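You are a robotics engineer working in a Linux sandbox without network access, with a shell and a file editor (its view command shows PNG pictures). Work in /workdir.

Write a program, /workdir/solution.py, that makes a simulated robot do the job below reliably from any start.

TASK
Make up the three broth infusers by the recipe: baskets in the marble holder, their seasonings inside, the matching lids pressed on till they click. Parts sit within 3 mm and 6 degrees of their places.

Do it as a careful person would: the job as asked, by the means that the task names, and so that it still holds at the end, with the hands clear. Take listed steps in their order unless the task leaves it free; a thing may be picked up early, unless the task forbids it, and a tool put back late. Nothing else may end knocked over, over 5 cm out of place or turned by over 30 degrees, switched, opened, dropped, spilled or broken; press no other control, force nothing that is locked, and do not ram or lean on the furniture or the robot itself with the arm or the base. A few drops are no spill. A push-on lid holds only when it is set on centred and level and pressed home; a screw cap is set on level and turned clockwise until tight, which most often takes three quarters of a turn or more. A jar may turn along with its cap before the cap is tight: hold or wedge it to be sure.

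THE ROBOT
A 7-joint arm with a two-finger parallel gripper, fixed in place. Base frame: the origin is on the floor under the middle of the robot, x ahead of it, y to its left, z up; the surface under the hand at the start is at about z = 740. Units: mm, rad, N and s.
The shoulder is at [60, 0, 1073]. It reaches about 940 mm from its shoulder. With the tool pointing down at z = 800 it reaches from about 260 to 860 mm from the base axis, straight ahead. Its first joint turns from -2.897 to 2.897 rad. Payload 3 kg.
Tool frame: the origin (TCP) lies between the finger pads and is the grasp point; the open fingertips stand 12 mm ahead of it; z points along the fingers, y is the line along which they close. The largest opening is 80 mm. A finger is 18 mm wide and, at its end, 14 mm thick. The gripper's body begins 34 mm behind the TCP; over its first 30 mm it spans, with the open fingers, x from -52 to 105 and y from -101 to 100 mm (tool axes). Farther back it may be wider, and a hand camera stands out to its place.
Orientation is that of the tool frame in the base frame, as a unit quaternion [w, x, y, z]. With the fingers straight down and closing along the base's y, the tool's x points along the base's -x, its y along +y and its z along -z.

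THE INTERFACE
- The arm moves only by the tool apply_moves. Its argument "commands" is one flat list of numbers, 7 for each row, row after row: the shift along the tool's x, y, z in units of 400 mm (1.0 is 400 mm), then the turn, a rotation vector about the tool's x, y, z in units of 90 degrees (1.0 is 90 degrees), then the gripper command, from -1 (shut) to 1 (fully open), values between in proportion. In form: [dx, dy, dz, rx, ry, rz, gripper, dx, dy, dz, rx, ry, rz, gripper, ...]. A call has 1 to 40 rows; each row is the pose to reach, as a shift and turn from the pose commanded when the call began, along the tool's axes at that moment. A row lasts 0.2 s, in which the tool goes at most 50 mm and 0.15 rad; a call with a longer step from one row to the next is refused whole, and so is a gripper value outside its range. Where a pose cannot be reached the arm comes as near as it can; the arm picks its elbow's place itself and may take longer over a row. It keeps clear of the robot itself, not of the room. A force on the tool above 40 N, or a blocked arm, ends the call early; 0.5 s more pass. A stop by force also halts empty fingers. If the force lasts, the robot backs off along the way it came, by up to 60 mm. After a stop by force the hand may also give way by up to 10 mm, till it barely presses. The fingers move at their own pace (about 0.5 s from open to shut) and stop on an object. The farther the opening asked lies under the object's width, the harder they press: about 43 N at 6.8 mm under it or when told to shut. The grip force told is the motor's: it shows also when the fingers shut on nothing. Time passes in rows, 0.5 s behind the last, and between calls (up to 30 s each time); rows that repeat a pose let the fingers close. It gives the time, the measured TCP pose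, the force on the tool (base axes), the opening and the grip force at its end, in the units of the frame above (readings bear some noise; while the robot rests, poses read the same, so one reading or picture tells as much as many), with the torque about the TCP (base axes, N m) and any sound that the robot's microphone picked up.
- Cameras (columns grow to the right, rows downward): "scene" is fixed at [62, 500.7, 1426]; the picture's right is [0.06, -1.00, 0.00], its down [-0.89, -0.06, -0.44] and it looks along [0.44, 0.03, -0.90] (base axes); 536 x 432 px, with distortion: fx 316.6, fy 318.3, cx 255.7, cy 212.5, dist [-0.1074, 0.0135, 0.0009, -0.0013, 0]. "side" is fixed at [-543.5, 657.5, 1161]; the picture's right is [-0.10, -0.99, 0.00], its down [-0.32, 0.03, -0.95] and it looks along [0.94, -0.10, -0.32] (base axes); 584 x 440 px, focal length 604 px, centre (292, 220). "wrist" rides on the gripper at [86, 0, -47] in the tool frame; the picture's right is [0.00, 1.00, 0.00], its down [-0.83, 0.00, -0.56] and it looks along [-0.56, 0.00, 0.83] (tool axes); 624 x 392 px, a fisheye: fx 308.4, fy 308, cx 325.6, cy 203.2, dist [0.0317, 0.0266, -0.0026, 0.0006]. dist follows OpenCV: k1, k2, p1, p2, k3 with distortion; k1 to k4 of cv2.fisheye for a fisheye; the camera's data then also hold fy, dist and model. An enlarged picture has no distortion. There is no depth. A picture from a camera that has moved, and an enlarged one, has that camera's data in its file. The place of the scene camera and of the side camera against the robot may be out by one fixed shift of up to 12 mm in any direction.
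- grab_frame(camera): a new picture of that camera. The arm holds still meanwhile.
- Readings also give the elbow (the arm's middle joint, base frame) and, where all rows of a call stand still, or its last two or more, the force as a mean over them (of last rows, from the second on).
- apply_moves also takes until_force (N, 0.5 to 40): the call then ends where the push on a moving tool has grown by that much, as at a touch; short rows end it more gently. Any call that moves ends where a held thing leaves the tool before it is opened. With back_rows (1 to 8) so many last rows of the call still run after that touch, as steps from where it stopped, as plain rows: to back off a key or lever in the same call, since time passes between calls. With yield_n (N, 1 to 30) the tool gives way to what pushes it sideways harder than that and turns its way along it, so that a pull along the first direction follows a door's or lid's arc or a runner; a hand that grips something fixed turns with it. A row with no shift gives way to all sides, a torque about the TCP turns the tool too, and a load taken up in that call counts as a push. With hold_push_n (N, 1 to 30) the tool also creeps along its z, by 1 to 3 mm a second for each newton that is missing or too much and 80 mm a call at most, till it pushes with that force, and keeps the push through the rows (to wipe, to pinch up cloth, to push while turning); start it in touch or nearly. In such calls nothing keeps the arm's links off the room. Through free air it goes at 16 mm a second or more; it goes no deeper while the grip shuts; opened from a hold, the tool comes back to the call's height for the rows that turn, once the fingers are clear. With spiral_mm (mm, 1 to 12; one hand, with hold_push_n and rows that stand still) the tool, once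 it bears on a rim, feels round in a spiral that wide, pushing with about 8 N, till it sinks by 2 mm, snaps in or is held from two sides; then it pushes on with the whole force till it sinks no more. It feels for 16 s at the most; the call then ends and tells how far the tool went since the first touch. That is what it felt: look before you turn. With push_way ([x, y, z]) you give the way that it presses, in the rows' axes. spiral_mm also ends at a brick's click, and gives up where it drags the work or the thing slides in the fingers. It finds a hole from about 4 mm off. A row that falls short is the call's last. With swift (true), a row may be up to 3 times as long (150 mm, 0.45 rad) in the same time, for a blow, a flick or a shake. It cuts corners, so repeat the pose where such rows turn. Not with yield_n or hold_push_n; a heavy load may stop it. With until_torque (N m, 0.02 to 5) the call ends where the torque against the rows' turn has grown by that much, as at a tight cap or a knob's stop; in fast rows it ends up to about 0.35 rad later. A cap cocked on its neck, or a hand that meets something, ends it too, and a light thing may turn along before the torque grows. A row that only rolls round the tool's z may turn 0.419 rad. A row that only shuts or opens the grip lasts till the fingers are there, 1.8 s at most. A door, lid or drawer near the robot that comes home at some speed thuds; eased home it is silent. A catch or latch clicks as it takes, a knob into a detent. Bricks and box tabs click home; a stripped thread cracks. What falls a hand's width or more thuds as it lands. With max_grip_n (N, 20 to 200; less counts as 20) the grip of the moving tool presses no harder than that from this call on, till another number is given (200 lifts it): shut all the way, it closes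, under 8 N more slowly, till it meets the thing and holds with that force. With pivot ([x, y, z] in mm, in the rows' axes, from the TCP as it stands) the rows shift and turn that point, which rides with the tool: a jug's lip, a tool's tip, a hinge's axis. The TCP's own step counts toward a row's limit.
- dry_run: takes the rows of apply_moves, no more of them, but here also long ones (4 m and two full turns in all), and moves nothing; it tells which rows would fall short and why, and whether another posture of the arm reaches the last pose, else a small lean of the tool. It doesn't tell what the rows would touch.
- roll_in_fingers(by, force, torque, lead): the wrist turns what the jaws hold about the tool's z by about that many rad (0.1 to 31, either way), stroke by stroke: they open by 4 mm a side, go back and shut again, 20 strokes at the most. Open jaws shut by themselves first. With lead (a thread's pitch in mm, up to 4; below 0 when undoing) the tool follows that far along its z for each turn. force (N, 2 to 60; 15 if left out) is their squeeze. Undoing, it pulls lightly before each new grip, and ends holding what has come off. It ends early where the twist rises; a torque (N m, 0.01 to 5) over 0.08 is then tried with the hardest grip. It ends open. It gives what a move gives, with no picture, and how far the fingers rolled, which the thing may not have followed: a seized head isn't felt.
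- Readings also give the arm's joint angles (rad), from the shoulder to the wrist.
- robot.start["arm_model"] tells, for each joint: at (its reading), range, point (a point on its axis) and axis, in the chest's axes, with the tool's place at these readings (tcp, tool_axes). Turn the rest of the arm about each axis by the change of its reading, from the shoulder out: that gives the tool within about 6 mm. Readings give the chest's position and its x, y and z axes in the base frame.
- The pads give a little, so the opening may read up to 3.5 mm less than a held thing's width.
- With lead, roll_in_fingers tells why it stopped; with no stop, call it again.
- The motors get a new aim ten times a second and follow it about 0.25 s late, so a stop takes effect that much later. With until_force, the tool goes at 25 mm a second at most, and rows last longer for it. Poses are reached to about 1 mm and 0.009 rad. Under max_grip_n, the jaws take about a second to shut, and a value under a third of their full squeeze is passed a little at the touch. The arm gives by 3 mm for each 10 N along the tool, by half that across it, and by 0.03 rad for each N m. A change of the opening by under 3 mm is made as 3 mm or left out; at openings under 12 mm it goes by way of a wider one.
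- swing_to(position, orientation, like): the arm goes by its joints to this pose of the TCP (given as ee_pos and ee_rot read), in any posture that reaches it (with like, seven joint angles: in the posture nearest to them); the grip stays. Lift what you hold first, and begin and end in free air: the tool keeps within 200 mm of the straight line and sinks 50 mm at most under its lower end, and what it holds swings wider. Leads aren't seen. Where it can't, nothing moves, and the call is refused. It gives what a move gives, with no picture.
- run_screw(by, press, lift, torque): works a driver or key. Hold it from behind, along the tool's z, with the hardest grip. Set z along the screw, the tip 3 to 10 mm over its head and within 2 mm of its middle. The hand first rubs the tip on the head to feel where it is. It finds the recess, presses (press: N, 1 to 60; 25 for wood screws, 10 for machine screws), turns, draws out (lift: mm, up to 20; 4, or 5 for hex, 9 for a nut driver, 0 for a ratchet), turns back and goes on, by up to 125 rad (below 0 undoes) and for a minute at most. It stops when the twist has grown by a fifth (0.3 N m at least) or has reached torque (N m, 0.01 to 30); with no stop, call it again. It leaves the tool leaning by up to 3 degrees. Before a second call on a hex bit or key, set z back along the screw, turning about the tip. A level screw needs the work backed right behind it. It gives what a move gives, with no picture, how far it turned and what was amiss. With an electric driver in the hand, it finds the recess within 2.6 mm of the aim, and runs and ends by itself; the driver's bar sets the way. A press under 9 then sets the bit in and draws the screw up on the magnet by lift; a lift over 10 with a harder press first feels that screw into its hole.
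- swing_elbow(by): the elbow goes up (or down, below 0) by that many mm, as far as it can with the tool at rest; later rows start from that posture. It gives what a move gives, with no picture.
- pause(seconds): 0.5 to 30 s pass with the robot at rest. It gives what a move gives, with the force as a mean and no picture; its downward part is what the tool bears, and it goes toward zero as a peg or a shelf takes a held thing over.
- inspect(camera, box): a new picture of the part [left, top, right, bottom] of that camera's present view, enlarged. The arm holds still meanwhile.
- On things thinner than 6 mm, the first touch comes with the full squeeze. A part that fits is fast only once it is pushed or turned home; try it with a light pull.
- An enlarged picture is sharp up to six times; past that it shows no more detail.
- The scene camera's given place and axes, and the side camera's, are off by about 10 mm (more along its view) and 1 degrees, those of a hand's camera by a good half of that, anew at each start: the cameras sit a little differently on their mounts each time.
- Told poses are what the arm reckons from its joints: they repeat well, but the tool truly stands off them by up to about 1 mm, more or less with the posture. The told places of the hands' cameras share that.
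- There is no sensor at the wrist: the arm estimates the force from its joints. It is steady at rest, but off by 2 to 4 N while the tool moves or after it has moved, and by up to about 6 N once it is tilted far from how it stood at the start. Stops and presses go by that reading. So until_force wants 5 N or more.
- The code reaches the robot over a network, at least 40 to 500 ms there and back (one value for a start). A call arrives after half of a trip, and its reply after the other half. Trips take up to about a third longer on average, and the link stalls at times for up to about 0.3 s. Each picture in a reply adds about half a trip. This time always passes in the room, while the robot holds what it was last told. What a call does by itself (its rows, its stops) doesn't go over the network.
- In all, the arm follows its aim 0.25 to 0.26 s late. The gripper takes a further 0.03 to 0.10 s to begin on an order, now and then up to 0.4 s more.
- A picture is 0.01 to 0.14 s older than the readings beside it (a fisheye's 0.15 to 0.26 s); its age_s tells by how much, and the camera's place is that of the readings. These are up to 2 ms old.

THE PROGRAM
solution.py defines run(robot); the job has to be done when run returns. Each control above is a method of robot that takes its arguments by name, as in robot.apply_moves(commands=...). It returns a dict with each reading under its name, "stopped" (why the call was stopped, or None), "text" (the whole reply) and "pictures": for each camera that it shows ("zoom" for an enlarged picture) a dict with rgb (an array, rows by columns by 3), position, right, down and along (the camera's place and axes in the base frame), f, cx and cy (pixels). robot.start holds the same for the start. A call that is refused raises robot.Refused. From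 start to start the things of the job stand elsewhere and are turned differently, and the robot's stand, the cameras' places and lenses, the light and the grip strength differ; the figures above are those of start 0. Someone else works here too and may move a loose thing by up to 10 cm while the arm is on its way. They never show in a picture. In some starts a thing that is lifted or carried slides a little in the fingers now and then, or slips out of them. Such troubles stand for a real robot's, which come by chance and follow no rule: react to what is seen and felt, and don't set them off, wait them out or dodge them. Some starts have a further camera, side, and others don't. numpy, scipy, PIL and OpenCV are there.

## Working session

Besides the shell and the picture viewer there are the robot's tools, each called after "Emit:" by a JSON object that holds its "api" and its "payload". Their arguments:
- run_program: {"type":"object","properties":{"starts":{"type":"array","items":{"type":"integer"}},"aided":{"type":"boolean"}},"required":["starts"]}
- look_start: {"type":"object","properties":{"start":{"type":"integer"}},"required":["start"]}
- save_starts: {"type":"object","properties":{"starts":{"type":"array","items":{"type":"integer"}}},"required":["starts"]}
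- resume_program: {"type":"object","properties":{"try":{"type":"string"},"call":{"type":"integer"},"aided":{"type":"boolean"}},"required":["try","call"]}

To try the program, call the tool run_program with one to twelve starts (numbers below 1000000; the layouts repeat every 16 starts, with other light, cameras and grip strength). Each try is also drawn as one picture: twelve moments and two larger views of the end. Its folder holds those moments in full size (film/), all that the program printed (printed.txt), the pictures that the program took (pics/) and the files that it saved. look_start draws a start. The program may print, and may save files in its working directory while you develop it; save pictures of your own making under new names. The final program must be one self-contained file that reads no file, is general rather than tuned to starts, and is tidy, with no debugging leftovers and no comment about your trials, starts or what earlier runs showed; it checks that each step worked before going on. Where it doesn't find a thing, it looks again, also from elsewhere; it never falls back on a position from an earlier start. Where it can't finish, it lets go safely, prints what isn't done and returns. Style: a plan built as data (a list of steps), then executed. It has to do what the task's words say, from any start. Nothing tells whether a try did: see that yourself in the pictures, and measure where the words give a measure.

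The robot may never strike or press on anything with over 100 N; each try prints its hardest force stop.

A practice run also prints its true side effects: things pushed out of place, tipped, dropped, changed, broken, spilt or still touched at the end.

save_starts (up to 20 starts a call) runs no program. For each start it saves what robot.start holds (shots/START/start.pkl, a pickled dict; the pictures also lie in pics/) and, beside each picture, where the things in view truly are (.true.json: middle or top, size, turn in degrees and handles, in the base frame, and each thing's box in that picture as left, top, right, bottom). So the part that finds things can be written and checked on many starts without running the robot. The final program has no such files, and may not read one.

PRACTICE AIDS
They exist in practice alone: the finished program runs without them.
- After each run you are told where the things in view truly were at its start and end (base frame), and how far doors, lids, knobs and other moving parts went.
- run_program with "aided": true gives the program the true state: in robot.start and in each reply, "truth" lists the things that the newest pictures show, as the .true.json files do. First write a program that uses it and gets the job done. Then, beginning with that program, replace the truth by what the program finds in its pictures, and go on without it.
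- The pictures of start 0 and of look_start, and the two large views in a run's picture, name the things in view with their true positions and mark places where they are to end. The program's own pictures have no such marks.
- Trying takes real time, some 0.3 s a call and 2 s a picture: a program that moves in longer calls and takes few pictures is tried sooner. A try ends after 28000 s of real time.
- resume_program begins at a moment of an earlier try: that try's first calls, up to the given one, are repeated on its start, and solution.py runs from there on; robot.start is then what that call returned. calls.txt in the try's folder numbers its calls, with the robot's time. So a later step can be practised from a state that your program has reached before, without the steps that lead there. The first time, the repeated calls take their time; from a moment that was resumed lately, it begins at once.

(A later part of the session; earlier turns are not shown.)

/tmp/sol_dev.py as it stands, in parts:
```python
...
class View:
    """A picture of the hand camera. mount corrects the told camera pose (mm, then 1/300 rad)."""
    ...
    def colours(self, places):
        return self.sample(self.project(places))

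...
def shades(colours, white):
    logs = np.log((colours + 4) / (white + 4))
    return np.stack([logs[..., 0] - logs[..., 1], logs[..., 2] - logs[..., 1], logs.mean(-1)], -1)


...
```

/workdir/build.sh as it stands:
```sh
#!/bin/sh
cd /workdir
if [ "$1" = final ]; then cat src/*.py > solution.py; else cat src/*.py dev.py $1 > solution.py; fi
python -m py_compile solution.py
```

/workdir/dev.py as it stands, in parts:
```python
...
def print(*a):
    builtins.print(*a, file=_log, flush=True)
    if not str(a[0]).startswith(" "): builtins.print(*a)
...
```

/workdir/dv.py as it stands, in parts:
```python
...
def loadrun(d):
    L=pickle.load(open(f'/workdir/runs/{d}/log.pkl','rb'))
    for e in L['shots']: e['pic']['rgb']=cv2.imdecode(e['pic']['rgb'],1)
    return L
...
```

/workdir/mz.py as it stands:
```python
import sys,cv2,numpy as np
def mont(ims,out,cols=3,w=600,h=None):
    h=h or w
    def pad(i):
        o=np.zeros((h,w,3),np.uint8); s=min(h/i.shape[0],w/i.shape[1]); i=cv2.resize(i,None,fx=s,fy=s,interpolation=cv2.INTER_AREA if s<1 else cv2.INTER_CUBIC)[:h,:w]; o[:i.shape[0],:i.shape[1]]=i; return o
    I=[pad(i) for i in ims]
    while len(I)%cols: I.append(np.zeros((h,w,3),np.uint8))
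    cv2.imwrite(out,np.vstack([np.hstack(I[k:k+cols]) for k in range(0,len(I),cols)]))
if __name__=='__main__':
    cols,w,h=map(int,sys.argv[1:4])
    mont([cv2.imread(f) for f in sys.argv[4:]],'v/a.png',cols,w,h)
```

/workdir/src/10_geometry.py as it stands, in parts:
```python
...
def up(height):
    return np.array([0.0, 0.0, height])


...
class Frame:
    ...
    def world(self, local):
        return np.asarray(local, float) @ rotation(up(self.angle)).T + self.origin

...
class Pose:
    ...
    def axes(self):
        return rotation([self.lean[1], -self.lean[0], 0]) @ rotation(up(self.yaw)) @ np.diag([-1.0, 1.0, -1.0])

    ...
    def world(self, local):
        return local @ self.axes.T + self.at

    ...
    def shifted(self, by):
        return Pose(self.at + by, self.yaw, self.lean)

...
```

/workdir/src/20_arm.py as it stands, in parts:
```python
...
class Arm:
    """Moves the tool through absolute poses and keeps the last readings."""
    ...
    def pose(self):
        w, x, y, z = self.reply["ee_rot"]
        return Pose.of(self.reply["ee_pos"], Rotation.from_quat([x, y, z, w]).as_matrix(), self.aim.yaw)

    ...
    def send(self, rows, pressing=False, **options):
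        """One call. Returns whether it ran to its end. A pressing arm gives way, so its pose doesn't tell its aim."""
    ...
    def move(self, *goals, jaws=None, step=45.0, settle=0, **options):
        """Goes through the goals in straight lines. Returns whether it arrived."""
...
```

Emit:
{"api": "resume_program", "payload": {"try": "022_start13", "call": 199}}

```text
start 13: the program ran to its end; ended at 644 s after 157 calls; force stops 0; side effects: inf mushroom broken; picture: runs/025_start13/film.png
truly, at the start (base frame, mm): yellow infuser basket middle [568.0, 440.0, 767.0], turned -42.0 degrees; bouillon cube middle [226.0, 854.0, 759.0], turned -78.0 degrees; ginger chunk middle [205.0, 772.0, 760.0], turned -65.0 degrees; lime chunk middle [183.0, 690.0, 761.0], turned -52.0 degrees; spring onion chunk middle [71.0, 763.0, 760.0], turned -39.0 degrees; red infuser basket middle [637.0, 488.0, 767.0], turned -52.0 degrees; bouillon cube middle [256.0, 802.0, 759.0], turned -76.0 degrees; small peeled clove middle [123.0, 793.0, 760.0], turned -63.0 degrees; lemongrass chunk middle [131.0, 659.0, 759.0], turned -50.0 degrees; red cherry pepper middle [235.0, 720.0, 760.0], turned -37.0 degrees; green infuser basket middle [527.0, 373.0, 767.0], turned -44.0 degrees; bouillon cube middle [287.0, 750.0, 759.0], turned -74.0 degrees; carrot chunk middle [153.0, 741.0, 759.0], turned -61.0 degrees; mushroom cap middle [101.0, 711.0, 760.0], turned -48.0 degrees; small shallot middle [174.0, 823.0, 760.0], turned -85.0 degrees; yellow infuser lid middle [741.0, 555.0, 755.0], turned -65.0 degrees
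truly, at the end (base frame, mm): yellow infuser basket middle [370.0, 656.0, 777.0], turned -42.0 degrees; ginger chunk middle [369.0, 665.0, 777.0], turned -124.0 degrees; spring onion chunk middle [377.0, 645.0, 762.0], turned 19.0 degrees; red infuser basket middle [436.0, 592.0, 777.0], turned -49.0 degrees; bouillon cube middle [450.0, 591.0, 761.0], turned -147.0 degrees; green infuser basket middle [501.0, 527.0, 777.0], turned -44.0 degrees; bouillon cube middle [511.0, 524.0, 761.0], turned -61.0 degrees; carrot chunk middle [153.0, 741.0, 759.0], turned -61.0 degrees; mushroom cap middle [101.0, 711.0, 760.0], turned -48.0 degrees; yellow infuser lid middle [741.0, 555.0, 755.0], turned -65.0 degrees; red infuser lid middle [457.0, 269.0, 755.0], turned -76.0 degrees; green infuser lid middle [668.0, 375.0, 755.0], turned -40.0 degrees; black prep board middle [170.0, 751.0, 746.0], turned -60.0 degrees; carrying handle middle [89.0, 895.0, 795.0], turned -45.0 degrees; green fork tip middle [-21.0, 913.0, 749.0], turned -45.0 degrees; white fork tip middle [-56.0, 948.0, 749.0], turned -45.0 degrees
mush 26 22 22.0/0.0/1.6 22.0/0.0/1.1 22.0/0.1/1.6 22.0/0.0/1.5 22.0/0.1/1.5 22.0/0.1/1.5 22.0/0.1/1.1 22.0/0.0/1.5 22.0/0.2/1.1 22.0/0.0/1.1 22.0/0.1/1.7 22.0/0.0/1.6
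mush 25 21.2 20.9/0.1/1.5 20.9/0.1/1.6 20.9/0.0/1.5 20.9/0.1/1.0 20.9/0.0/1.5 20.9/0.0/1.1 20.9/0.1/1.6 20.9/0.2/1.6 20.9/0.2/1.6 20.9/0.1/1.5 20.9/0.0/1.0 20.9/0.1/1.1
mush 25 20.7 20.9/0.0/1.2 20.9/0.0/1.2 20.9/0.1/1.3 20.9/0.0/1.3 20.9/0.1/1.1 20.9/0.1/1.3 20.9/0.0/1.0 20.9/0.2/1.1 20.9/0.0/1.3 20.9/0.0/1.4 20.9/0.0/1.2 20.9/0.1/1.0
mush 24.5 20.3 20.2/0.9/1.1 20.2/0.6/1.1 20.2/0.4/1.5 20.2/0.2/1.1 20.2/0.6/1.5 20.5/0.5/1.1 20.5/0.5/1.1 20.5/0.0/1.2 20.5/0.0/1.1 20.5/0.0/1.1 20.5/0.1/1.1 20.5/0.1/1.2 20.5/0.2/1.2 20.5/0.0/1.3
mush 24 20.0 20.5/0.1/1.1 20.5/0.1/1.3 20.5/0.1/1.3 20.5/0.0/1.3 20.5/0.1/1.1 20.5/0.0/1.3 20.5/0.0/1.2 20.5/0.1/1.2 20.5/0.1/1.2 20.5/0.1/1.1 20.5/0.1/1.0 20.5/0.1/1.2 20.5/0.0/1.2 20.5/0.1/1.1
mush 24 19.7 19.8/1.3/1.4 19.4/0.0/1.6 19.4/0.0/1.5 19.4/0.1/1.6 19.4/0.0/1.6 19.4/0.1/1.5 19.4/0.1/1.0 19.4/0.0/1.5 19.4/0.1/1.0 19.4/0.0/1.6 19.4/0.0/1.5 19.4/0.2/1.1 19.4/0.0/1.6 19.4/0.0/1.1
```

```bash
cd /workdir && head -3 runs/023_start13/calls.txt; python - <<'E'
import numpy as np
t=np.array([float(l.split()[1]) for l in open('/workdir/runs/023_start13/calls.txt') if l.split()[0].isdigit()])
d=np.diff(t)[-263:]
print('open 38',d[0:60:2].round(1)); print('close 18',d[1:60:2].round(1))
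print('open 22.5',d[60:120:2].round(1)); print('close 18.5',d[61:120:2].round(1))
print('mush open',d[122:170:2].round(1)); print('mush close',d[123:170:2].round(1))
t=np.array([float(l.split()[1]) for l in open('/workdir/runs/025_start13/calls.txt') if l.split()[0].isdigit()])
d=np.diff(t)[-157:]
print('open',d[0::2].round(1))
E
```

```text
1 2.7 s apply_moves
2 3.0 s grab_frame
3 8.3 s apply_moves
open 38 [1.1 1.3 1.3 1.2 1.3 1.3 1.3 1.2 1.3 1.3 1.4 1.3 1.2 1.3 1.2 1.2 1.2 1.2
 1.4 1.4 1.3 1.3 1.2 1.3 1.3 1.3 1.2 1.3 1.3 1.3]
close 18 [1.4 1.2 1.2 1.3 1.2 1.2 1.3 1.3 1.2 1.2 1.2 1.3 1.3 1.3 1.3 1.3 1.3 1.3
 1.5 1.3 1.2 1.3 1.2 1.2 1.2 1.2 1.3 1.3 1.3 1.2]
open 22.5 [1.3 1.1 1.5 1.7 1.6 1.  1.6 1.6 1.5 1.5 1.1 1.6 1.6 1.1 1.5 1.5 1.6 1.6
 1.1 1.6 1.6 1.1 1.6 1.6 1.5 1.  1.6 1.6 1.6 1. ]
close 18.5 [1.3 1.3 1.3 1.  1.3 1.1 1.2 1.3 1.1 1.2 1.1 1.3 1.2 1.1 1.3 1.1 1.2 1.1
 1.2 1.2 1.1 1.2 1.4 1.3 1.1 1.2 1.4 1.1 1.2 1.2]
mush open [1.2 1.5 1.5 1.4 1.2 1.1 1.3 1.2 1.  1.5 1.  1.1 1.6 1.6 1.1 1.5 1.5 1.1
 1.3 1.2 1.1 1.1 1.1 1.3]
mush close [1.2 1.6 1.6 1.1 1.5 1.6 1.6 1.6 1.3 1.3 1.1 1.2 1.2 1.3 1.3 1.4 1.3 1.2
 1.1 1.3 1.2 1.2 1.2 1.2]
open [1.2 1.4 1.1 1.1 1.3 1.1 1.2 1.3 1.1 1.2 1.2 1.2 1.  1.1 1.  1.4 1.1 1.
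 1.  1.2 1.1 1.  1.1 1.2 1.  1.1 1.2 1.3 1.4 1.2 1.4 1.2 1.3 1.2 1.4 1.2
 1.  1.3 1.1 1.1 1.3 1.1 1.2 1.  1.3 1.2 1.2 1.1 1.1 1.1 1.6 1.5 1.5 1.6
 1.5 1.  1.8 1.5 1.6 1.6 1.6 1.5 1.1 1.  1.1 1.1 1.1 1.3 1.2 1.1 1.3 1.1
 1.4 1.2 1.3 1.3 1.2 1.2 1.3]
```

```bash
cd /workdir && cat > x2.py <<'E'
def run(robot):
    arm=Arm(robot); arm.jaws=38; p0=arm.pose
    def J(j,**o):
        t=arm.reply['time']; arm.move(arm.aim,jaws=j,**o); r=arm.reply
        return f"{r['grasp_force']:.1f}"+('L' if r['time']-t>1.48 else '')+('!' if r['stopped'] else '')
    for a,b,n in ((38,19.8,20),(38,19.5,20),(33,19.5,20),(38,19.2,20),(38,18.9,20),(38,18.6,20),(38,18.3,20)):
        out=[]
        for k in range(n): J(a); out.append(J(b))
        builtins.print('mush',a,b,arm.opening,*out)
        if arm.reply['grasp_force']<0.3 and b<19.6: break
    J(38)
E
./build.sh x2.py
```

```text
(no output)
```

Emit:
{"api": "resume_program", "payload": {"try": "022_start13", "call": 199}}

```text
start 13: the program ran to its end; ended at 547 s after 81 calls; force stops 0; side effects: inf mushroom broken; picture: runs/026_start13/film.png
truly, at the start (base frame, mm): yellow infuser basket middle [568.0, 440.0, 767.0], turned -42.0 degrees; bouillon cube middle [226.0, 854.0, 759.0], turned -78.0 degrees; ginger chunk middle [205.0, 772.0, 760.0], turned -65.0 degrees; lime chunk middle [183.0, 690.0, 761.0], turned -52.0 degrees; spring onion chunk middle [71.0, 763.0, 760.0], turned -39.0 degrees; red infuser basket middle [637.0, 488.0, 767.0], turned -52.0 degrees; bouillon cube middle [256.0, 802.0, 759.0], turned -76.0 degrees; small peeled clove middle [123.0, 793.0, 760.0], turned -63.0 degrees; lemongrass chunk middle [131.0, 659.0, 759.0], turned -50.0 degrees; red cherry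 pepper middle [235.0, 720.0, 760.0], turned -37.0 degrees; green infuser basket middle [527.0, 373.0, 767.0], turned -44.0 degrees; bouillon cube middle [287.0, 750.0, 759.0], turned -74.0 degrees; carrot chunk middle [153.0, 741.0, 759.0], turned -61.0 degrees; mushroom cap middle [101.0, 711.0, 760.0], turned -48.0 degrees; small shallot middle [174.0, 823.0, 760.0], turned -85.0 degrees; yellow infuser lid middle [741.0, 555.0, 755.0], turned -65.0 degrees
truly, at the end (base frame, mm): yellow infuser basket middle [370.0, 656.0, 777.0], turned -42.0 degrees; ginger chunk middle [369.0, 665.0, 777.0], turned -124.0 degrees; spring onion chunk middle [377.0, 645.0, 762.0], turned 19.0 degrees; red infuser basket middle [436.0, 592.0, 777.0], turned -49.0 degrees; bouillon cube middle [450.0, 591.0, 761.0], turned -147.0 degrees; green infuser basket middle [501.0, 527.0, 777.0], turned -44.0 degrees; bouillon cube middle [511.0, 524.0, 761.0], turned -61.0 degrees; carrot chunk middle [153.0, 741.0, 759.0], turned -61.0 degrees; mushroom cap middle [101.0, 711.0, 760.0], turned -47.0 degrees; yellow infuser lid middle [741.0, 555.0, 755.0], turned -65.0 degrees; red infuser lid middle [457.0, 269.0, 755.0], turned -76.0 degrees; green infuser lid middle [668.0, 375.0, 755.0], turned -40.0 degrees; black prep board middle [170.0, 751.0, 746.0], turned -60.0 degrees; carrying handle middle [89.0, 895.0, 795.0], turned -45.0 degrees; green fork tip middle [-21.0, 913.0, 749.0], turned -45.0 degrees; white fork tip middle [-56.0, 948.0, 749.0], turned -45.0 degrees
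mush 38 19.8 19.4 0.0L 0.0 0.1 0.0 0.1 0.1 0.1 0.0 0.2 0.0 0.1 0.0 0.1 0.1 0.0 0.1 0.0 0.0 0.1 0.2
mush 38 19.5 19.4 0.2 0.1 0.0 0.1 0.0 0.0 0.1 0.0 0.1 0.1 0.0 0.2 0.0 0.0 0.0 0.1L 0.1 0.1 0.0 0.1
```

```bash
cd /workdir && cat > x2.py <<'E'
def run(robot):
    arm=Arm(robot); arm.jaws=38; p0=arm.pose
    def J(j): arm.move(arm.aim,jaws=j)
    S=lambda:f"{arm.opening:.1f}/{arm.reply['grasp_force']:.1f}"+('!' if arm.reply['stopped'] else '')
    for j,off in itertools.product((19.8,19.4,19.0,18.6),(0,0,0.7,-1.4)):
        J(22.0); arm.move(p0.shifted(up(12)+off*p0.axes[:,1]),step=6.,settle=1); J(28); J(j); a=S(); f0=arm.reply['wrist_force'][2]
        arm.move(p0.shifted(off*p0.axes[:,1]),step=2.,settle=1); b=S(); f=arm.reply['wrist_force'][2]-f0; dz=arm.pose.at[2]-p0.at[2]
        arm.move(p0.shifted(up(20)),p0.shifted([30,0,20]),p0.shifted(up(20)),step=4.); c=S()
        arm.move(p0.shifted(up(0.5)),step=4.,settle=1); J(38); arm.move(p0)
        builtins.print(j,off,a,b,f'{f:.0f}N dz{dz:.1f}',c)
E
./build.sh x2.py
```

```text
(no output)
```

Emit:
{"api": "resume_program", "payload": {"try": "022_start13", "call": 199}}

```text
start 13: the program ran to its end; ended at 721 s after 144 calls; force stops 0; side effects: inf mushroom broken; picture: runs/027_start13/film.png
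truly, at the start (base frame, mm): yellow infuser basket middle [568.0, 440.0, 767.0], turned -42.0 degrees; bouillon cube middle [226.0, 854.0, 759.0], turned -78.0 degrees; ginger chunk middle [205.0, 772.0, 760.0], turned -65.0 degrees; lime chunk middle [183.0, 690.0, 761.0], turned -52.0 degrees; spring onion chunk middle [71.0, 763.0, 760.0], turned -39.0 degrees; red infuser basket middle [637.0, 488.0, 767.0], turned -52.0 degrees; bouillon cube middle [256.0, 802.0, 759.0], turned -76.0 degrees; small peeled clove middle [123.0, 793.0, 760.0], turned -63.0 degrees; lemongrass chunk middle [131.0, 659.0, 759.0], turned -50.0 degrees; red cherry pepper middle [235.0, 720.0, 760.0], turned -37.0 degrees; green infuser basket middle [527.0, 373.0, 767.0], turned -44.0 degrees; bouillon cube middle [287.0, 750.0, 759.0], turned -74.0 degrees; carrot chunk middle [153.0, 741.0, 759.0], turned -61.0 degrees; mushroom cap middle [101.0, 711.0, 760.0], turned -48.0 degrees; small shallot middle [174.0, 823.0, 760.0], turned -85.0 degrees; yellow infuser lid middle [741.0, 555.0, 755.0], turned -65.0 degrees
truly, at the end (base frame, mm): yellow infuser basket middle [370.0, 656.0, 777.0], turned -42.0 degrees; ginger chunk middle [369.0, 665.0, 777.0], turned -124.0 degrees; spring onion chunk middle [377.0, 645.0, 762.0], turned 19.0 degrees; red infuser basket middle [436.0, 592.0, 777.0], turned -49.0 degrees; bouillon cube middle [450.0, 591.0, 761.0], turned -147.0 degrees; green infuser basket middle [501.0, 527.0, 777.0], turned -44.0 degrees; bouillon cube middle [511.0, 524.0, 761.0], turned -61.0 degrees; carrot chunk middle [153.0, 741.0, 759.0], turned -61.0 degrees; mushroom cap middle [101.0, 712.0, 760.0], turned -52.0 degrees; yellow infuser lid middle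 [741.0, 555.0, 755.0], turned -65.0 degrees; red infuser lid middle [457.0, 269.0, 755.0], turned -76.0 degrees; green infuser lid middle [668.0, 375.0, 755.0], turned -40.0 degrees; black prep board middle [170.0, 751.0, 746.0], turned -60.0 degrees; carrying handle middle [89.0, 895.0, 795.0], turned -45.0 degrees; green fork tip middle [-21.0, 913.0, 749.0], turned -45.0 degrees; white fork tip middle [-56.0, 948.0, 749.0], turned -45.0 degrees
19.8 0 19.8/0.0 20.2/1.0 0N dz-0.1 20.2/0.3
19.8 0 20.2/0.0 20.2/0.3 1N dz0.6 20.2/0.4
19.8 0.7 20.2/0.1 20.2/0.1 3N dz0.4 20.2/0.1
19.8 -1.4 20.2/0.2 20.2/0.7 1N dz0.9 20.2/0.1
19.4 0 19.4/0.1 19.4/0.0 1N dz0.1 19.4/0.1
19.4 0 19.4/0.1 19.4/0.0 -0N dz0.0 19.4/0.1
19.4 0.7 19.4/0.0 19.4/0.1 0N dz-0.1 19.4/0.0
19.4 -1.4 19.4/0.0 19.4/0.1 2N dz-0.5 19.4/0.0
19.0 0 18.7/0.2 18.7/0.1 1N dz0.3 18.7/0.0
19.0 0 18.7/0.1 18.7/0.0 1N dz0.3 18.7/0.0
19.0 0.7 18.7/0.0 18.7/0.0 1N dz0.5 18.7/0.1
19.0 -1.4 18.7/0.1 18.7/0.1 1N dz-0.2 18.7/0.1
18.6 0 18.7/0.1 18.7/0.2 -2N dz0.5 18.7/0.0
18.6 0 18.7/0.0 18.7/0.0 1N dz0.4 18.7/0.1
18.6 0.7 18.7/0.1 18.7/0.1 -0N dz0.3 18.7/0.0
18.6 -1.4 18.7/0.1 18.7/0.1 -0N dz-0.3 18.7/0.0
```

```bash
cd /workdir && python - <<'E'
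from dv import *
L=loadrun('022_start13'); e=L['shots'][42]
open('x2head.py','w').write(f'''MOUNT=np.array({e['mount'].tolist()}); WHITE=np.array({e['white'].tolist()})
def mwidth(robot,arm):
    v=View(robot.grab_frame(camera="wrist")["pictures"]["wrist"],MOUNT); p=arm.pose
    pl=p.world(np.stack(np.meshgrid(np.arange(-6,6,.5),np.arange(-15,15,.2),[0.]),-1)[:,:,0]); pl[...,2]=760
    c=cv2.GaussianBlur(v.colours(pl),(0,0),1.5); s=shades(c,WHITE); m=(s[...,0]>0.14)&(s[...,2]<-0.7)
    r=np.where(m.sum(1)>2)[0]
    return f"w{{(r[-1]-r[0])*.2:.1f}}c{{(r[-1]+r[0])*.1-15:.1f}}" if len(r) else "w?"
''')
E
cat x2head.py > x2.py; cat >> x2.py <<'E'
def run(robot):
    arm=Arm(robot); arm.jaws=38; p0=arm.pose
    def J(j):
        t=arm.reply['time']; arm.move(arm.aim,jaws=j); return 'L' if arm.reply['time']-t>1.48 else '.'
    W=lambda:mwidth(robot,arm)
    builtins.print('first',W())
    for a,b in ((38,23),(38,22),(38,21.2)):
        out=[]
        for k in range(5):
            s=''
            for i in range(6): s+=J(b); J(a)
            out+=[s,W()]
        builtins.print(a,b,*out)
E
./build.sh x2.py
```

```text
(no output)
```

Emit:
{"api": "resume_program", "payload": {"try": "022_start13", "call": 199}}

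```text
start 13: the program ran to its end; ended at 682 s after 196 calls; force stops 0; side effects: none; picture: runs/028_start13/film.png
truly, at the start (base frame, mm): yellow infuser basket middle [568.0, 440.0, 767.0], turned -42.0 degrees; bouillon cube middle [226.0, 854.0, 759.0], turned -78.0 degrees; ginger chunk middle [205.0, 772.0, 760.0], turned -65.0 degrees; lime chunk middle [183.0, 690.0, 761.0], turned -52.0 degrees; spring onion chunk middle [71.0, 763.0, 760.0], turned -39.0 degrees; red infuser basket middle [637.0, 488.0, 767.0], turned -52.0 degrees; bouillon cube middle [256.0, 802.0, 759.0], turned -76.0 degrees; small peeled clove middle [123.0, 793.0, 760.0], turned -63.0 degrees; lemongrass chunk middle [131.0, 659.0, 759.0], turned -50.0 degrees; red cherry pepper middle [235.0, 720.0, 760.0], turned -37.0 degrees; green infuser basket middle [527.0, 373.0, 767.0], turned -44.0 degrees; bouillon cube middle [287.0, 750.0, 759.0], turned -74.0 degrees; carrot chunk middle [153.0, 741.0, 759.0], turned -61.0 degrees; mushroom cap middle [101.0, 711.0, 760.0], turned -48.0 degrees; small shallot middle [174.0, 823.0, 760.0], turned -85.0 degrees; yellow infuser lid middle [741.0, 555.0, 755.0], turned -65.0 degrees
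truly, at the end (base frame, mm): yellow infuser basket middle [370.0, 656.0, 777.0], turned -42.0 degrees; ginger chunk middle [369.0, 665.0, 777.0], turned -124.0 degrees; spring onion chunk middle [377.0, 645.0, 762.0], turned 19.0 degrees; red infuser basket middle [436.0, 592.0, 777.0], turned -49.0 degrees; bouillon cube middle [450.0, 591.0, 761.0], turned -147.0 degrees; green infuser basket middle [501.0, 527.0, 777.0], turned -44.0 degrees; bouillon cube middle [511.0, 524.0, 761.0], turned -61.0 degrees; carrot chunk middle [153.0, 741.0, 759.0], turned -61.0 degrees; mushroom cap middle [101.0, 711.0, 760.0], turned -48.0 degrees; yellow infuser lid middle [741.0, 555.0, 755.0], turned -65.0 degrees; red infuser lid middle [457.0, 269.0, 755.0], turned -76.0 degrees; green infuser lid middle [668.0, 375.0, 755.0], turned -40.0 degrees; black prep board middle [170.0, 751.0, 746.0], turned -60.0 degrees; carrying handle middle [89.0, 895.0, 795.0], turned -45.0 degrees; green fork tip middle [-21.0, 913.0, 749.0], turned -45.0 degrees; white fork tip middle [-56.0, 948.0, 749.0], turned -45.0 degrees
first w19.6c0.6
38 23 L..... w19.8c0.5 L..... w19.8c0.5 L..... w19.6c0.4 L..... w19.8c0.5 L..... w19.6c0.6
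38 22 L..... w19.8c0.5 L..... w19.8c0.5 L..... w19.6c0.4 L...L. w19.8c0.5 L..... w19.8c0.5
38 21.2 L..... w19.6c0.6 L..... w19.8c0.5 L..... w19.8c0.5 L..... w19.8c0.5 L..... w19.8c0.5
```

```bash
cd /workdir
cat x2head.py > x2.py; cat >> x2.py <<'E'
def centre(robot,arm):
    v=View(robot.grab_frame(camera="wrist")["pictures"]["wrist"],MOUNT); p=arm.pose
    pl=p.world(np.stack(np.meshgrid(np.arange(-6,6,.5),np.arange(-22,22,.1),[0.]),-1)[:,:,0]); pl[...,2]=760
    c=cv2.GaussianBlur(v.colours(pl),(0,0),1.5); s=shades(c,WHITE); m=(s[...,0]>0.14)&(s[...,2]<-0.7)
    r=np.where(m.sum(1)>2)[0]
    return (p.at+((r[-1]+r[0])*.05-22)*p.axes[:,1])@Y
def run(robot):
    global Y
    arm=Arm(robot); arm.jaws=38; p0=arm.pose; Y=p0.axes[:,1]; b=30.0; side=[1]
    def at(c): return p0.shifted((c-p0.at@Y)*Y)
    arm.move(p0,jaws=56)
    c=[centre(robot,arm)]
    def trial(a,how):
        side[0]=1 if c[0]<p0.at@Y else -1
        g=at(c[0]-0.5+side[0]*(b-20.4)/2-side[0]*0.0)
        arm.move(g,jaws=a,settle=2); y0=arm.pose.at@Y; t=arm.reply['time']; o0=arm.opening
        arm.jaws=b; how(); o=arm.opening; dt=arm.reply['time']-t
        arm.move(at(c[0]),jaws=56,settle=1); c[0]=centre(robot,arm)
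        low=20.4+2*abs(y0-(c[0]-0.5))
        return f"{a-b:.0f}:{(c[0]-0.5-y0)*side[0]*2-20.4+b if 0 else b-low:.1f}/{o-b:.1f}"+('L' if dt>1.48 else '')
    still=lambda:arm.send([arm.aim])
    moving=lambda:arm.send([arm.aim.shifted(up(1)),arm.aim])
    for name,how in (('still',still),('moving',moving)):
        builtins.print(name,*[trial(b+s,how) for s in (4,4,5,6,7,8,9,10,11,12,13,14,15,16,17,18,19,20,21,22,23,24)])
    arm.send([arm.aim],max_grip_n=20.)
    builtins.print('limited',*[trial(b+s,still) for s in (4,4,5,6,7,8,9,10,11,12,13,14,15,16,17,18,19,20,21,22,23,24)])
E
./build.sh x2.py
```

```text
(no output)
```

Emit:
{"api": "resume_program", "payload": {"try": "022_start13", "call": 199}}

```text
start 13: the program ran to its end; ended at 754 s after 267 calls; force stops 0; side effects: none; picture: runs/029_start13/film.png
truly, at the start (base frame, mm): yellow infuser basket middle [568.0, 440.0, 767.0], turned -42.0 degrees; bouillon cube middle [226.0, 854.0, 759.0], turned -78.0 degrees; ginger chunk middle [205.0, 772.0, 760.0], turned -65.0 degrees; lime chunk middle [183.0, 690.0, 761.0], turned -52.0 degrees; spring onion chunk middle [71.0, 763.0, 760.0], turned -39.0 degrees; red infuser basket middle [637.0, 488.0, 767.0], turned -52.0 degrees; bouillon cube middle [256.0, 802.0, 759.0], turned -76.0 degrees; small peeled clove middle [123.0, 793.0, 760.0], turned -63.0 degrees; lemongrass chunk middle [131.0, 659.0, 759.0], turned -50.0 degrees; red cherry pepper middle [235.0, 720.0, 760.0], turned -37.0 degrees; green infuser basket middle [527.0, 373.0, 767.0], turned -44.0 degrees; bouillon cube middle [287.0, 750.0, 759.0], turned -74.0 degrees; carrot chunk middle [153.0, 741.0, 759.0], turned -61.0 degrees; mushroom cap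 middle [101.0, 711.0, 760.0], turned -48.0 degrees; small shallot middle [174.0, 823.0, 760.0], turned -85.0 degrees; yellow infuser lid middle [741.0, 555.0, 755.0], turned -65.0 degrees
truly, at the end (base frame, mm): yellow infuser basket middle [370.0, 656.0, 777.0], turned -42.0 degrees; ginger chunk middle [369.0, 665.0, 777.0], turned -124.0 degrees; spring onion chunk middle [377.0, 645.0, 762.0], turned 19.0 degrees; red infuser basket middle [436.0, 592.0, 777.0], turned -49.0 degrees; bouillon cube middle [450.0, 591.0, 761.0], turned -147.0 degrees; green infuser basket middle [501.0, 527.0, 777.0], turned -44.0 degrees; bouillon cube middle [511.0, 524.0, 761.0], turned -61.0 degrees; carrot chunk middle [153.0, 741.0, 759.0], turned -61.0 degrees; mushroom cap middle [101.0, 712.0, 760.0], turned -49.0 degrees; yellow infuser lid middle [741.0, 555.0, 755.0], turned -65.0 degrees; red infuser lid middle [457.0, 269.0, 755.0], turned -76.0 degrees; green infuser lid middle [668.0, 375.0, 755.0], turned -40.0 degrees; black prep board middle [170.0, 751.0, 746.0], turned -60.0 degrees; carrying handle middle [89.0, 895.0, 795.0], turned -45.0 degrees; green fork tip middle [-21.0, 913.0, 749.0], turned -45.0 degrees; white fork tip middle [-56.0, 948.0, 749.0], turned -45.0 degrees
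still 4:1.3/-0.1L 4:1.5/-0.1 5:0.4/-0.1 6:-0.4/-0.1 7:-0.3/-0.1 8:-0.2/-0.1 9:1.7/-0.1 10:0.1/-0.1 11:0.6/-0.1 12:-0.4/-0.1 13:0.3/-0.1 14:-0.3/-0.1 15:0.1/-0.1 16:1.2/-0.1 17:2.0/-0.1 18:0.8/-0.1 19:1.4/-0.1 20:1.3/-0.1 21:-0.1/-0.1 22:0.8/-0.1 23:1.0/-0.1 24:0.8/-0.1
moving 4:3.0/-0.1 4:0.5/-0.1 5:0.6/-0.1 6:0.3/-0.1 7:1.1/-0.1 8:-0.2/-0.1 9:0.2/-0.1 10:0.5/-0.1 11:1.2/-0.1 12:-1.6/-0.1 13:1.1/-0.1 14:-0.5/-0.1 15:1.1/-0.1 16:0.9/-0.1 17:1.8/-0.1 18:0.5/-0.1 19:1.9/-0.1 20:0.3/-0.1 21:2.4/-0.1 22:0.1/-0.1 23:0.4/-0.1L 24:1.0/-0.1
limited 4:1.1/-0.5 4:-0.0/1.7 5:-0.0/-0.5 6:-0.8/1.7 7:-0.4/-0.1 8:-0.2/0.2 9:0.6/2.4 10:0.1/-0.5L 11:0.9/-0.1 12:0.1/0.2 13:0.9/-0.5L 14:-0.2/-0.1L 15:-0.9/-0.1L 16:-0.1/0.2L 17:0.3/1.3L 18:0.7/0.2L 19:1.1/-0.5L 20:0.6/2.0L 21:0.4/2.0L 22:0.3/2.0L 23:1.8/0.2L 24:1.0/0.2L
```

```bash
cd /workdir && cat build.sh && wc -l src/*.py && cat src/00_head.py src/10_geometry.py src/20_arm.py
```

```text
#!/bin/sh
cd /workdir
if [ "$1" = final ]; then cat src/*.py > solution.py; else cat src/*.py dev.py $1 > solution.py; fi
python -m py_compile solution.py
   98 src/00_head.py
  154 src/10_geometry.py
   98 src/20_arm.py
   90 src/30_view.py
   63 src/40_fit.py
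   55 src/45_holder.py
   60 src/50_parts.py
   71 src/55_room.py
   75 src/60_seasonings.py
  222 src/70_space.py
  366 src/80_cook.py
 1352 total
"""Makes up three broth infusers: baskets into the marble holder, seasonings in, lids on.

Everything is found with the hand camera. Lengths are in mm, angles in rad, forces in N.
"""
import itertools
import re
from dataclasses import dataclass, field

import cv2
import numpy as np
from scipy.ndimage import gaussian_filter1d
from scipy.optimize import least_squares
from scipy.spatial import cKDTree
from scipy.spatial.transform import Rotation


@dataclass(frozen=True)
class Step:
    action: str
    kind: str
    colour: str
    corner: tuple = (0, 0)

    def __str__(self):
        return f"{self.action} the {self.kind} of the {self.colour} infuser"


# The recipe card's steps. A corner is where the card draws a seasoning in its basket: (right, back).
COLOURS = ("green", "red", "yellow")
FILLINGS = {"yellow": ("spring onion", "lime", "ginger"),
            "red": ("chilli", "lemongrass", "garlic"),
            "green": ("shallot", "mushroom", "carrot")}
PLAN = [*(Step("seat", "basket", colour) for colour in COLOURS),
        *(Step("add", "cube", colour, (1, 1)) for colour in COLOURS),
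        *(Step("add", kind, colour, corner) for colour, kinds in FILLINGS.items()
          for kind, corner in zip(kinds, ((1, -1), (-1, -1), (-1, 1)))),
        *(Step("press", "lid", colour) for colour in COLOURS)]
ATTEMPTS = 5
HARDEST_PUSH = 32.0

# The arm and the hand. The hand's boxes are x, y and z ranges in the tool frame; a finger's y starts at its pad.
SHOULDER = np.array([60.0, 0.0, 1073.0])
UPPER_ARM, FOREARM, FOREARM_KINK = 326.6, 392.8, 0.212
WRIST_BACK, WRIST_ASIDE = 207.0, 88.0
STRETCH, ROLL, LEAST_BEND = (290.0, 717.5), (-2.0, 3.58), 0.3
HEADINGS = (-2.75, 3.6)
OPEN = 80.0
PAD_MIDDLE, PAD_HALF = 3.0, 9.0
FINGER_BOXES = (((-9, 9), (0, 14), (-6, 12)), ((-10.5, 10.5), (6, 26), (-34, -6)))
BODY_BOXES = (((-18.5, 18.5), (-102, 102), (-112, -34)), ((-52, -29), (-18, 18), (-87, -43)),
              ((74, 116), (-16, 16), (-85, -54)), ((84, 104), (-16, 16), (-54, -42)),
              ((-45, 45), (-90, 105), (-170, -112)), ((-60, 60), (-60, 60), (-260, -170)))
CAMERA_AT = np.array([85.8, 0.0, -47.6])
CAMERA_AXES = np.array([[0.0, -0.8277, -0.5612], [1.0, 0.0, 0.0], [0.0, -0.5612, 0.8277]])

# The kit. The holder's frame lies on its top, in the middle well.
TABLE = 740.0
BOARD_TOP, HOLDER_TOP, WELL_FLOOR = TABLE + 12, TABLE + 30, TABLE + 10
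HOLDER_U, HOLDER_V = (-141.0, 141.0), (-73.0, 49.0)
WELL_U = {"yellow": -92.0, "red": 0.0, "green": 92.0}
LABEL_V, LABEL_HALF = -54.0, np.array([42.8, 17.25, 0.0])
CARD_LEAN, CARD_WIDTH, CARD_LENGTH = np.radians(30), 420.0, 305.0
CLUTTER_HEIGHT = 125.0
# Coloured rims: radius, depth and facing (out or in) of each wall; height of the rim's top over the foot.
RIMS = {"basket": ((29.3, 11.5, 1), (26.5, 7.2, -1)), "lid": ((29.5, 3.0, 1),)}
RIM_HEIGHT = {"basket": 55.0, "lid": 10.0}
KNOB_WIDTH, KNOB_HEIGHT = 16.0, 20.0
# Shape, size and shade (log of red/green, of blue/green and of lightness, all against the marble).
SEASONINGS = {
    "cube": ("block", (15, 15, 15), (0.33, -0.67, -0.9)),
    "ginger": ("log", (22, 18, 15), (0.16, -0.27, -0.4)),
    "lime": ("block", (18, 18, 17), (-0.28, -1.12, -1.06)),
    "spring onion": ("log", (22, 16, 15), (-0.5, -0.6, -1.0)),
    "garlic": ("egg", (24, 17, 15), (0.02, -0.08, 0.0)),
    "lemongrass": ("log", (22, 16, 15), (0.02, -0.38, -0.15)),
    "chilli": ("egg", (22, 18, 17), (1.35, -0.18, -1.15)),
    "carrot": ("drum", (20, 20, 15), (0.7, -1.08, -0.75)),
    "mushroom": ("egg", (21, 21, 16), (0.33, -0.23, -1.29)),
    "shallot": ("egg", (24, 16, 16), (0.61, 0.52, -0.75)),
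}
ROUND_ABOUT = {"block": ([0], [1], [2]), "log": ([0], [1, 2]), "drum": ([0, 1], [2]), "egg": ([0, 1, 2],)}
GROUNDS = {"board": (-0.03, 0.07, -1.25), "table": (-0.15, -0.08, -0.4), "shadow": (-0.14, -0.07, -1.0),
           "marble": (0.0, 0.0, -0.2), "print": (0.0, -0.03, -0.75)}
SOFT = ("mushroom",)
PALE = ("garlic", "marble", "print")

# Clearances that the planner tells apart, and the height over a grip from which the hand looks at it.
MARGINS, HOVER = (1.5, 6.0, 12.0, 20.0), 45.0
# The greatest tilt of the tool towards the camera's side at which the camera still looks down on what is gripped.
STEEPEST_LOOK = 0.35
# Views of the holder: target in its frame, turn from its back, tilt and distance.
HOLDER_VIEWS = (((0, -35, 0), -1.3, 0.0, 300), ((40, 30, 10), 0.0, 0.1, 350), ((-90, 30, 10), 0.0, 0.1, 350),
                ((0, -70, 0), 0.0, -0.3, 230), ((0, -35, 0), 1.3, 0.0, 300), ((20, -35, 0), 2.2, -0.3, 280),
                ((0, -10, 0), 3.0, -0.45, 280))
# Places to look down on, in the holder's frame.
LOOKOUTS = ((270, -130), (270, 60), (-290, -70), (0, -170), (200, -320), (430, -60), (-250, -290), (-460, -120))


# ---------------------------------------------------------------- geometry

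def unit(angle):
    return np.array([np.cos(angle), np.sin(angle)])


def wrap(angle):
    return (angle + np.pi) % (2 * np.pi) - np.pi


def azimuth(point):
    return np.arctan2(point[1] - SHOULDER[1], point[0] - SHOULDER[0])


def apart(first, second):
    """The level distance between two places."""
    return np.linalg.norm((first - second)[..., :2], axis=-1)


def rotation(vector):
    return cv2.Rodrigues(np.asarray(vector, float))[0]


def up(height):
    return np.array([0.0, 0.0, height])


def arc(middle, half, count):
    angles = middle + half * np.linspace(-1, 1, count)
    return np.stack([np.cos(angles), np.sin(angles), 0 * angles], 1)


def circle(count):
    return arc(np.pi, np.pi, count + 1)[:-1]


def box_points(ranges, spacing):
    """Points on the faces of a box."""
    sides = [np.linspace(low, high, int(np.ceil((high - low) / spacing)) + 1) for low, high in ranges]
    points = np.stack(np.meshgrid(*sides), -1).reshape(-1, 3)
    return points[(points[:, :, None] == np.array(ranges)).any((1, 2))]


@dataclass
class Frame:
    """An upright frame: u runs to the right, v to the back, as seen from the robot."""
    origin: np.ndarray
    angle: float = 0.0

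    def world(self, local):
        return np.asarray(local, float) @ rotation(up(self.angle)).T + self.origin

    def local(self, world):
        return (np.asarray(world, float) - self.origin) @ rotation(up(self.angle))

    def grid(self, half, cell):
        """The middles of square cells on the frame's level plane."""
        u, v = np.meshgrid(np.arange(-half[0], half[0] + 0.01, cell), np.arange(-half[1], half[1] + 0.01, cell))
        return self.world(np.stack([u, v, 0 * u], -1))


@dataclass
class Slab:
    """A rectangle on the level plane of a frame."""
    frame: Frame
    u: tuple
    v: tuple

    def covers(self, points, margin=0.0):
        u, v, _ = np.moveaxis(self.frame.local(points), -1, 0)
        return (self.u[0] - margin < u) & (u < self.u[1] + margin) & (self.v[0] - margin < v) & (v < self.v[1] + margin)


@dataclass
class Pose:
    """A tool pose. yaw is the heading from the camera to the fingers and is not wrapped;
    lean is the level direction in which the fingers point, with the angle as its length."""
    at: np.ndarray
    yaw: float
    lean: np.ndarray = field(default_factory=lambda: np.zeros(2))

    @classmethod
    def of(cls, at, axes, near_yaw):
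        level = axes[:2, 2]
        lean = level / max(np.linalg.norm(level), 1e-9) * np.arccos(np.clip(-axes[2, 2], -1, 1))
        upright = rotation([lean[1], -lean[0], 0]).T @ axes
        yaw = np.arctan2(-upright[1, 0], -upright[0, 0])
        return cls(np.array(at, float), near_yaw + wrap(yaw - near_yaw), lean)

    @classmethod
    def putting(cls, point, place, yaw, lean):
        """The pose that has a point of the tool frame at the place."""
        return cls(place - cls(np.zeros(3), yaw, lean).world(point), yaw, lean)

    @property
    def axes(self):
        return rotation([self.lean[1], -self.lean[0], 0]) @ rotation(up(self.yaw)) @ np.diag([-1.0, 1.0, -1.0])

    @property
    def tilt(self):
        """The lean away from the camera's side."""
        return self.lean @ unit(self.yaw)

    def world(self, local):
        return local @ self.axes.T + self.at

    def local(self, world):
        return (world - self.at) @ self.axes

    def shifted(self, by):
        return Pose(self.at + by, self.yaw, self.lean)

    def raised_to(self, z):
        return self.shifted(up(z - self.at[2]))

    def towards(self, other, share):
        return Pose(self.at + share * (other.at - self.at), self.yaw + share * (other.yaw - self.yaw),
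                    self.lean + share * (other.lean - self.lean))

    def turn_to(self, other):
        return abs(other.yaw - self.yaw) + np.linalg.norm(other.lean - self.lean)

    def line_to(self, other, step, turn=0.14):
        count = int(np.ceil(max(np.linalg.norm(other.at - self.at) / step, self.turn_to(other) / turn, 1)))
        return [self.towards(other, (k + 1) / count) for k in range(count)]

    def posture(self):
        """With the elbow up: the wrist's distance from the shoulder, its bend and the last joint's roll."""
        axes = self.axes
        finger = axes[:, 2]
        forearm = hub = self.at - WRIST_BACK * finger - SHOULDER
        for _ in range(4):
            aside = forearm - (forearm @ finger) * finger
            wrist = hub - WRIST_ASIDE * aside / np.linalg.norm(aside)
            stretch = np.linalg.norm(wrist)
            cosine = min(1.0, (stretch ** 2 + FOREARM ** 2 - UPPER_ARM ** 2) / (2 * stretch * FOREARM))
            rise = np.arcsin(wrist[2] / stretch) - np.arccos(cosine) - FOREARM_KINK
            forearm = np.r_[np.cos(rise) * unit(np.arctan2(wrist[1], wrist[0])), np.sin(rise)]
        x, y, z = forearm @ axes
        upright_roll = self.yaw - azimuth(self.at)
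        return stretch, np.arccos(z), upright_roll + wrap(np.arctan2(-y, -x) - upright_roll)

    def reachable(self):
        stretch, bend, roll = self.posture()
        return (STRETCH[0] < stretch < STRETCH[1] and bend > LEAST_BEND and ROLL[0] < roll < ROLL[1]
                and abs(roll - self.yaw + azimuth(self.at)) < 0.9)


def yaws(place, period, through=0.0):
    """The headings that the wrist may take at a place and that differ from the given one by whole periods."""
    low, high = (np.array(HEADINGS) + azimuth(place) - through) / period
    return through + period * np.arange(np.ceil(low), high)


# ---------------------------------------------------------------- the arm

class Trouble(Exception):
    """A step did not go as planned."""


class Arm:
    """Moves the tool through absolute poses and keeps the last readings."""

    def __init__(self, robot):
        self.robot = robot
        self.reply = robot.start
        self.jaws, self.clicks = OPEN, 0
        self.aim = Pose(np.zeros(3), azimuth(robot.start["ee_pos"]))
        self.aim = self.pose

    @property
    def pose(self):
        w, x, y, z = self.reply["ee_rot"]
        return Pose.of(self.reply["ee_pos"], Rotation.from_quat([x, y, z, w]).as_matrix(), self.aim.yaw)

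    @property
    def opening(self):
        return self.reply["opening"]

    @property
    def gripping(self):
        return self.opening > 6 and self.reply["grasp_force"] > 1.0

    def send(self, rows, pressing=False, **options):
        """One call. Returns whether it ran to its end. A pressing arm gives way, so its pose doesn't tell its aim."""
        axes, commands = self.aim.axes, []
        for row in rows:
            turn = Rotation.from_matrix(axes.T @ row.axes).as_rotvec()
            commands += [*((row.at - self.aim.at) @ axes / 400), *(turn / (np.pi / 2)), self.jaws / 40 - 1]
        self.reply = self.robot.apply_moves(commands=[float(value) for value in commands], **options)
        self.clicks += bool(re.search("heard.*(snap|click)", self.reply["text"]))
        arrived = not self.reply["stopped"] and "out of reach" not in self.reply["text"]
        self.aim = rows[-1] if pressing and arrived else self.pose
        return arrived

    def move(self, *goals, jaws=None, step=45.0, settle=0, **options):
        """Goes through the goals in straight lines. Returns whether it arrived."""
        self.jaws = self.jaws if jaws is None else float(np.clip(jaws, 0, OPEN))
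        rows = [row for start, goal in zip((self.aim, *goals), goals) for row in start.line_to(goal, step)]
        rows += rows[-1:] * settle
        while rows:
            count = next((k for k, row in enumerate(rows[:40]) if self.aim.turn_to(row) > 2.5), 40)
            if not self.send(rows[:count], **options):
                return False
            rows = rows[count:]
        return True

    def pinch(self, width):
        """Closes on soft food no farther than it takes to hold it. The fingers make no short steps, so they open between tries."""
        for squeeze in (3.0, 4.5, 6.0):
            self.go(self.aim, jaws=width - squeeze)
            if self.reply["grasp_force"] > 3.0:
                return
            self.go(self.aim, jaws=width + 4)

    def sink_to(self, goal, slack):
        """Lowers a held part to a touch; if that is over the goal by more than the slack, feels round for the way in."""
        self.move(goal.shifted(up(-3)), step=3.0, until_force=8.0)
        if self.pose.at[2] > goal.at[2] + slack:
            self.move(self.aim, settle=1, hold_push_n=10.0, spiral_mm=4.0, push_way=(up(-1) @ self.aim.axes).tolist())

    def press_home(self, goal):
        """Sets a held part on and pushes harder by steps till it clicks, then eases off. Returns whether it clicked."""
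        free, clicks = self.reply["wrist_force"][2], self.clicks
        self.sink_to(goal, 2.5)
        for _ in range(12):
            print("   lid dz", (self.pose.at - goal.at).round(1), round(self.reply["wrist_force"][2] - free))
            if self.clicks > clicks or self.reply["wrist_force"][2] - free > HARDEST_PUSH:
                break
            self.move(self.aim.shifted(up(-3)), step=1.5, pressing=True)
        self.move(self.aim.raised_to(self.pose.at[2]), step=4.0)
        return self.clicks > clicks

    def raise_elbow(self):
        """The elbow drifts sideways over many moves, which costs reach."""
        if abs(self.reply["joint angles"][2]) > 0.5:
            self.reply = self.robot.swing_elbow(by=200.0)

    def go(self, *goals, **options):
        """A move that has to arrive."""
        if not self.move(*goals, **options):
            raise Trouble(self.reply["stopped"] or "the arm fell short")


def finger_points(opening, spacing=5.0):
    """Points on each box of each finger, in the tool frame."""
    return [(box_points(box, spacing) + [0, opening / 2, 0]) * [1, side, 1] for box in FINGER_BOXES for side in (1, -1)]


BODY_POINTS = np.vstack([box_points(box, 14.0 if box[2][1] > -100 else 30.0) for box in BODY_BOXES])
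```

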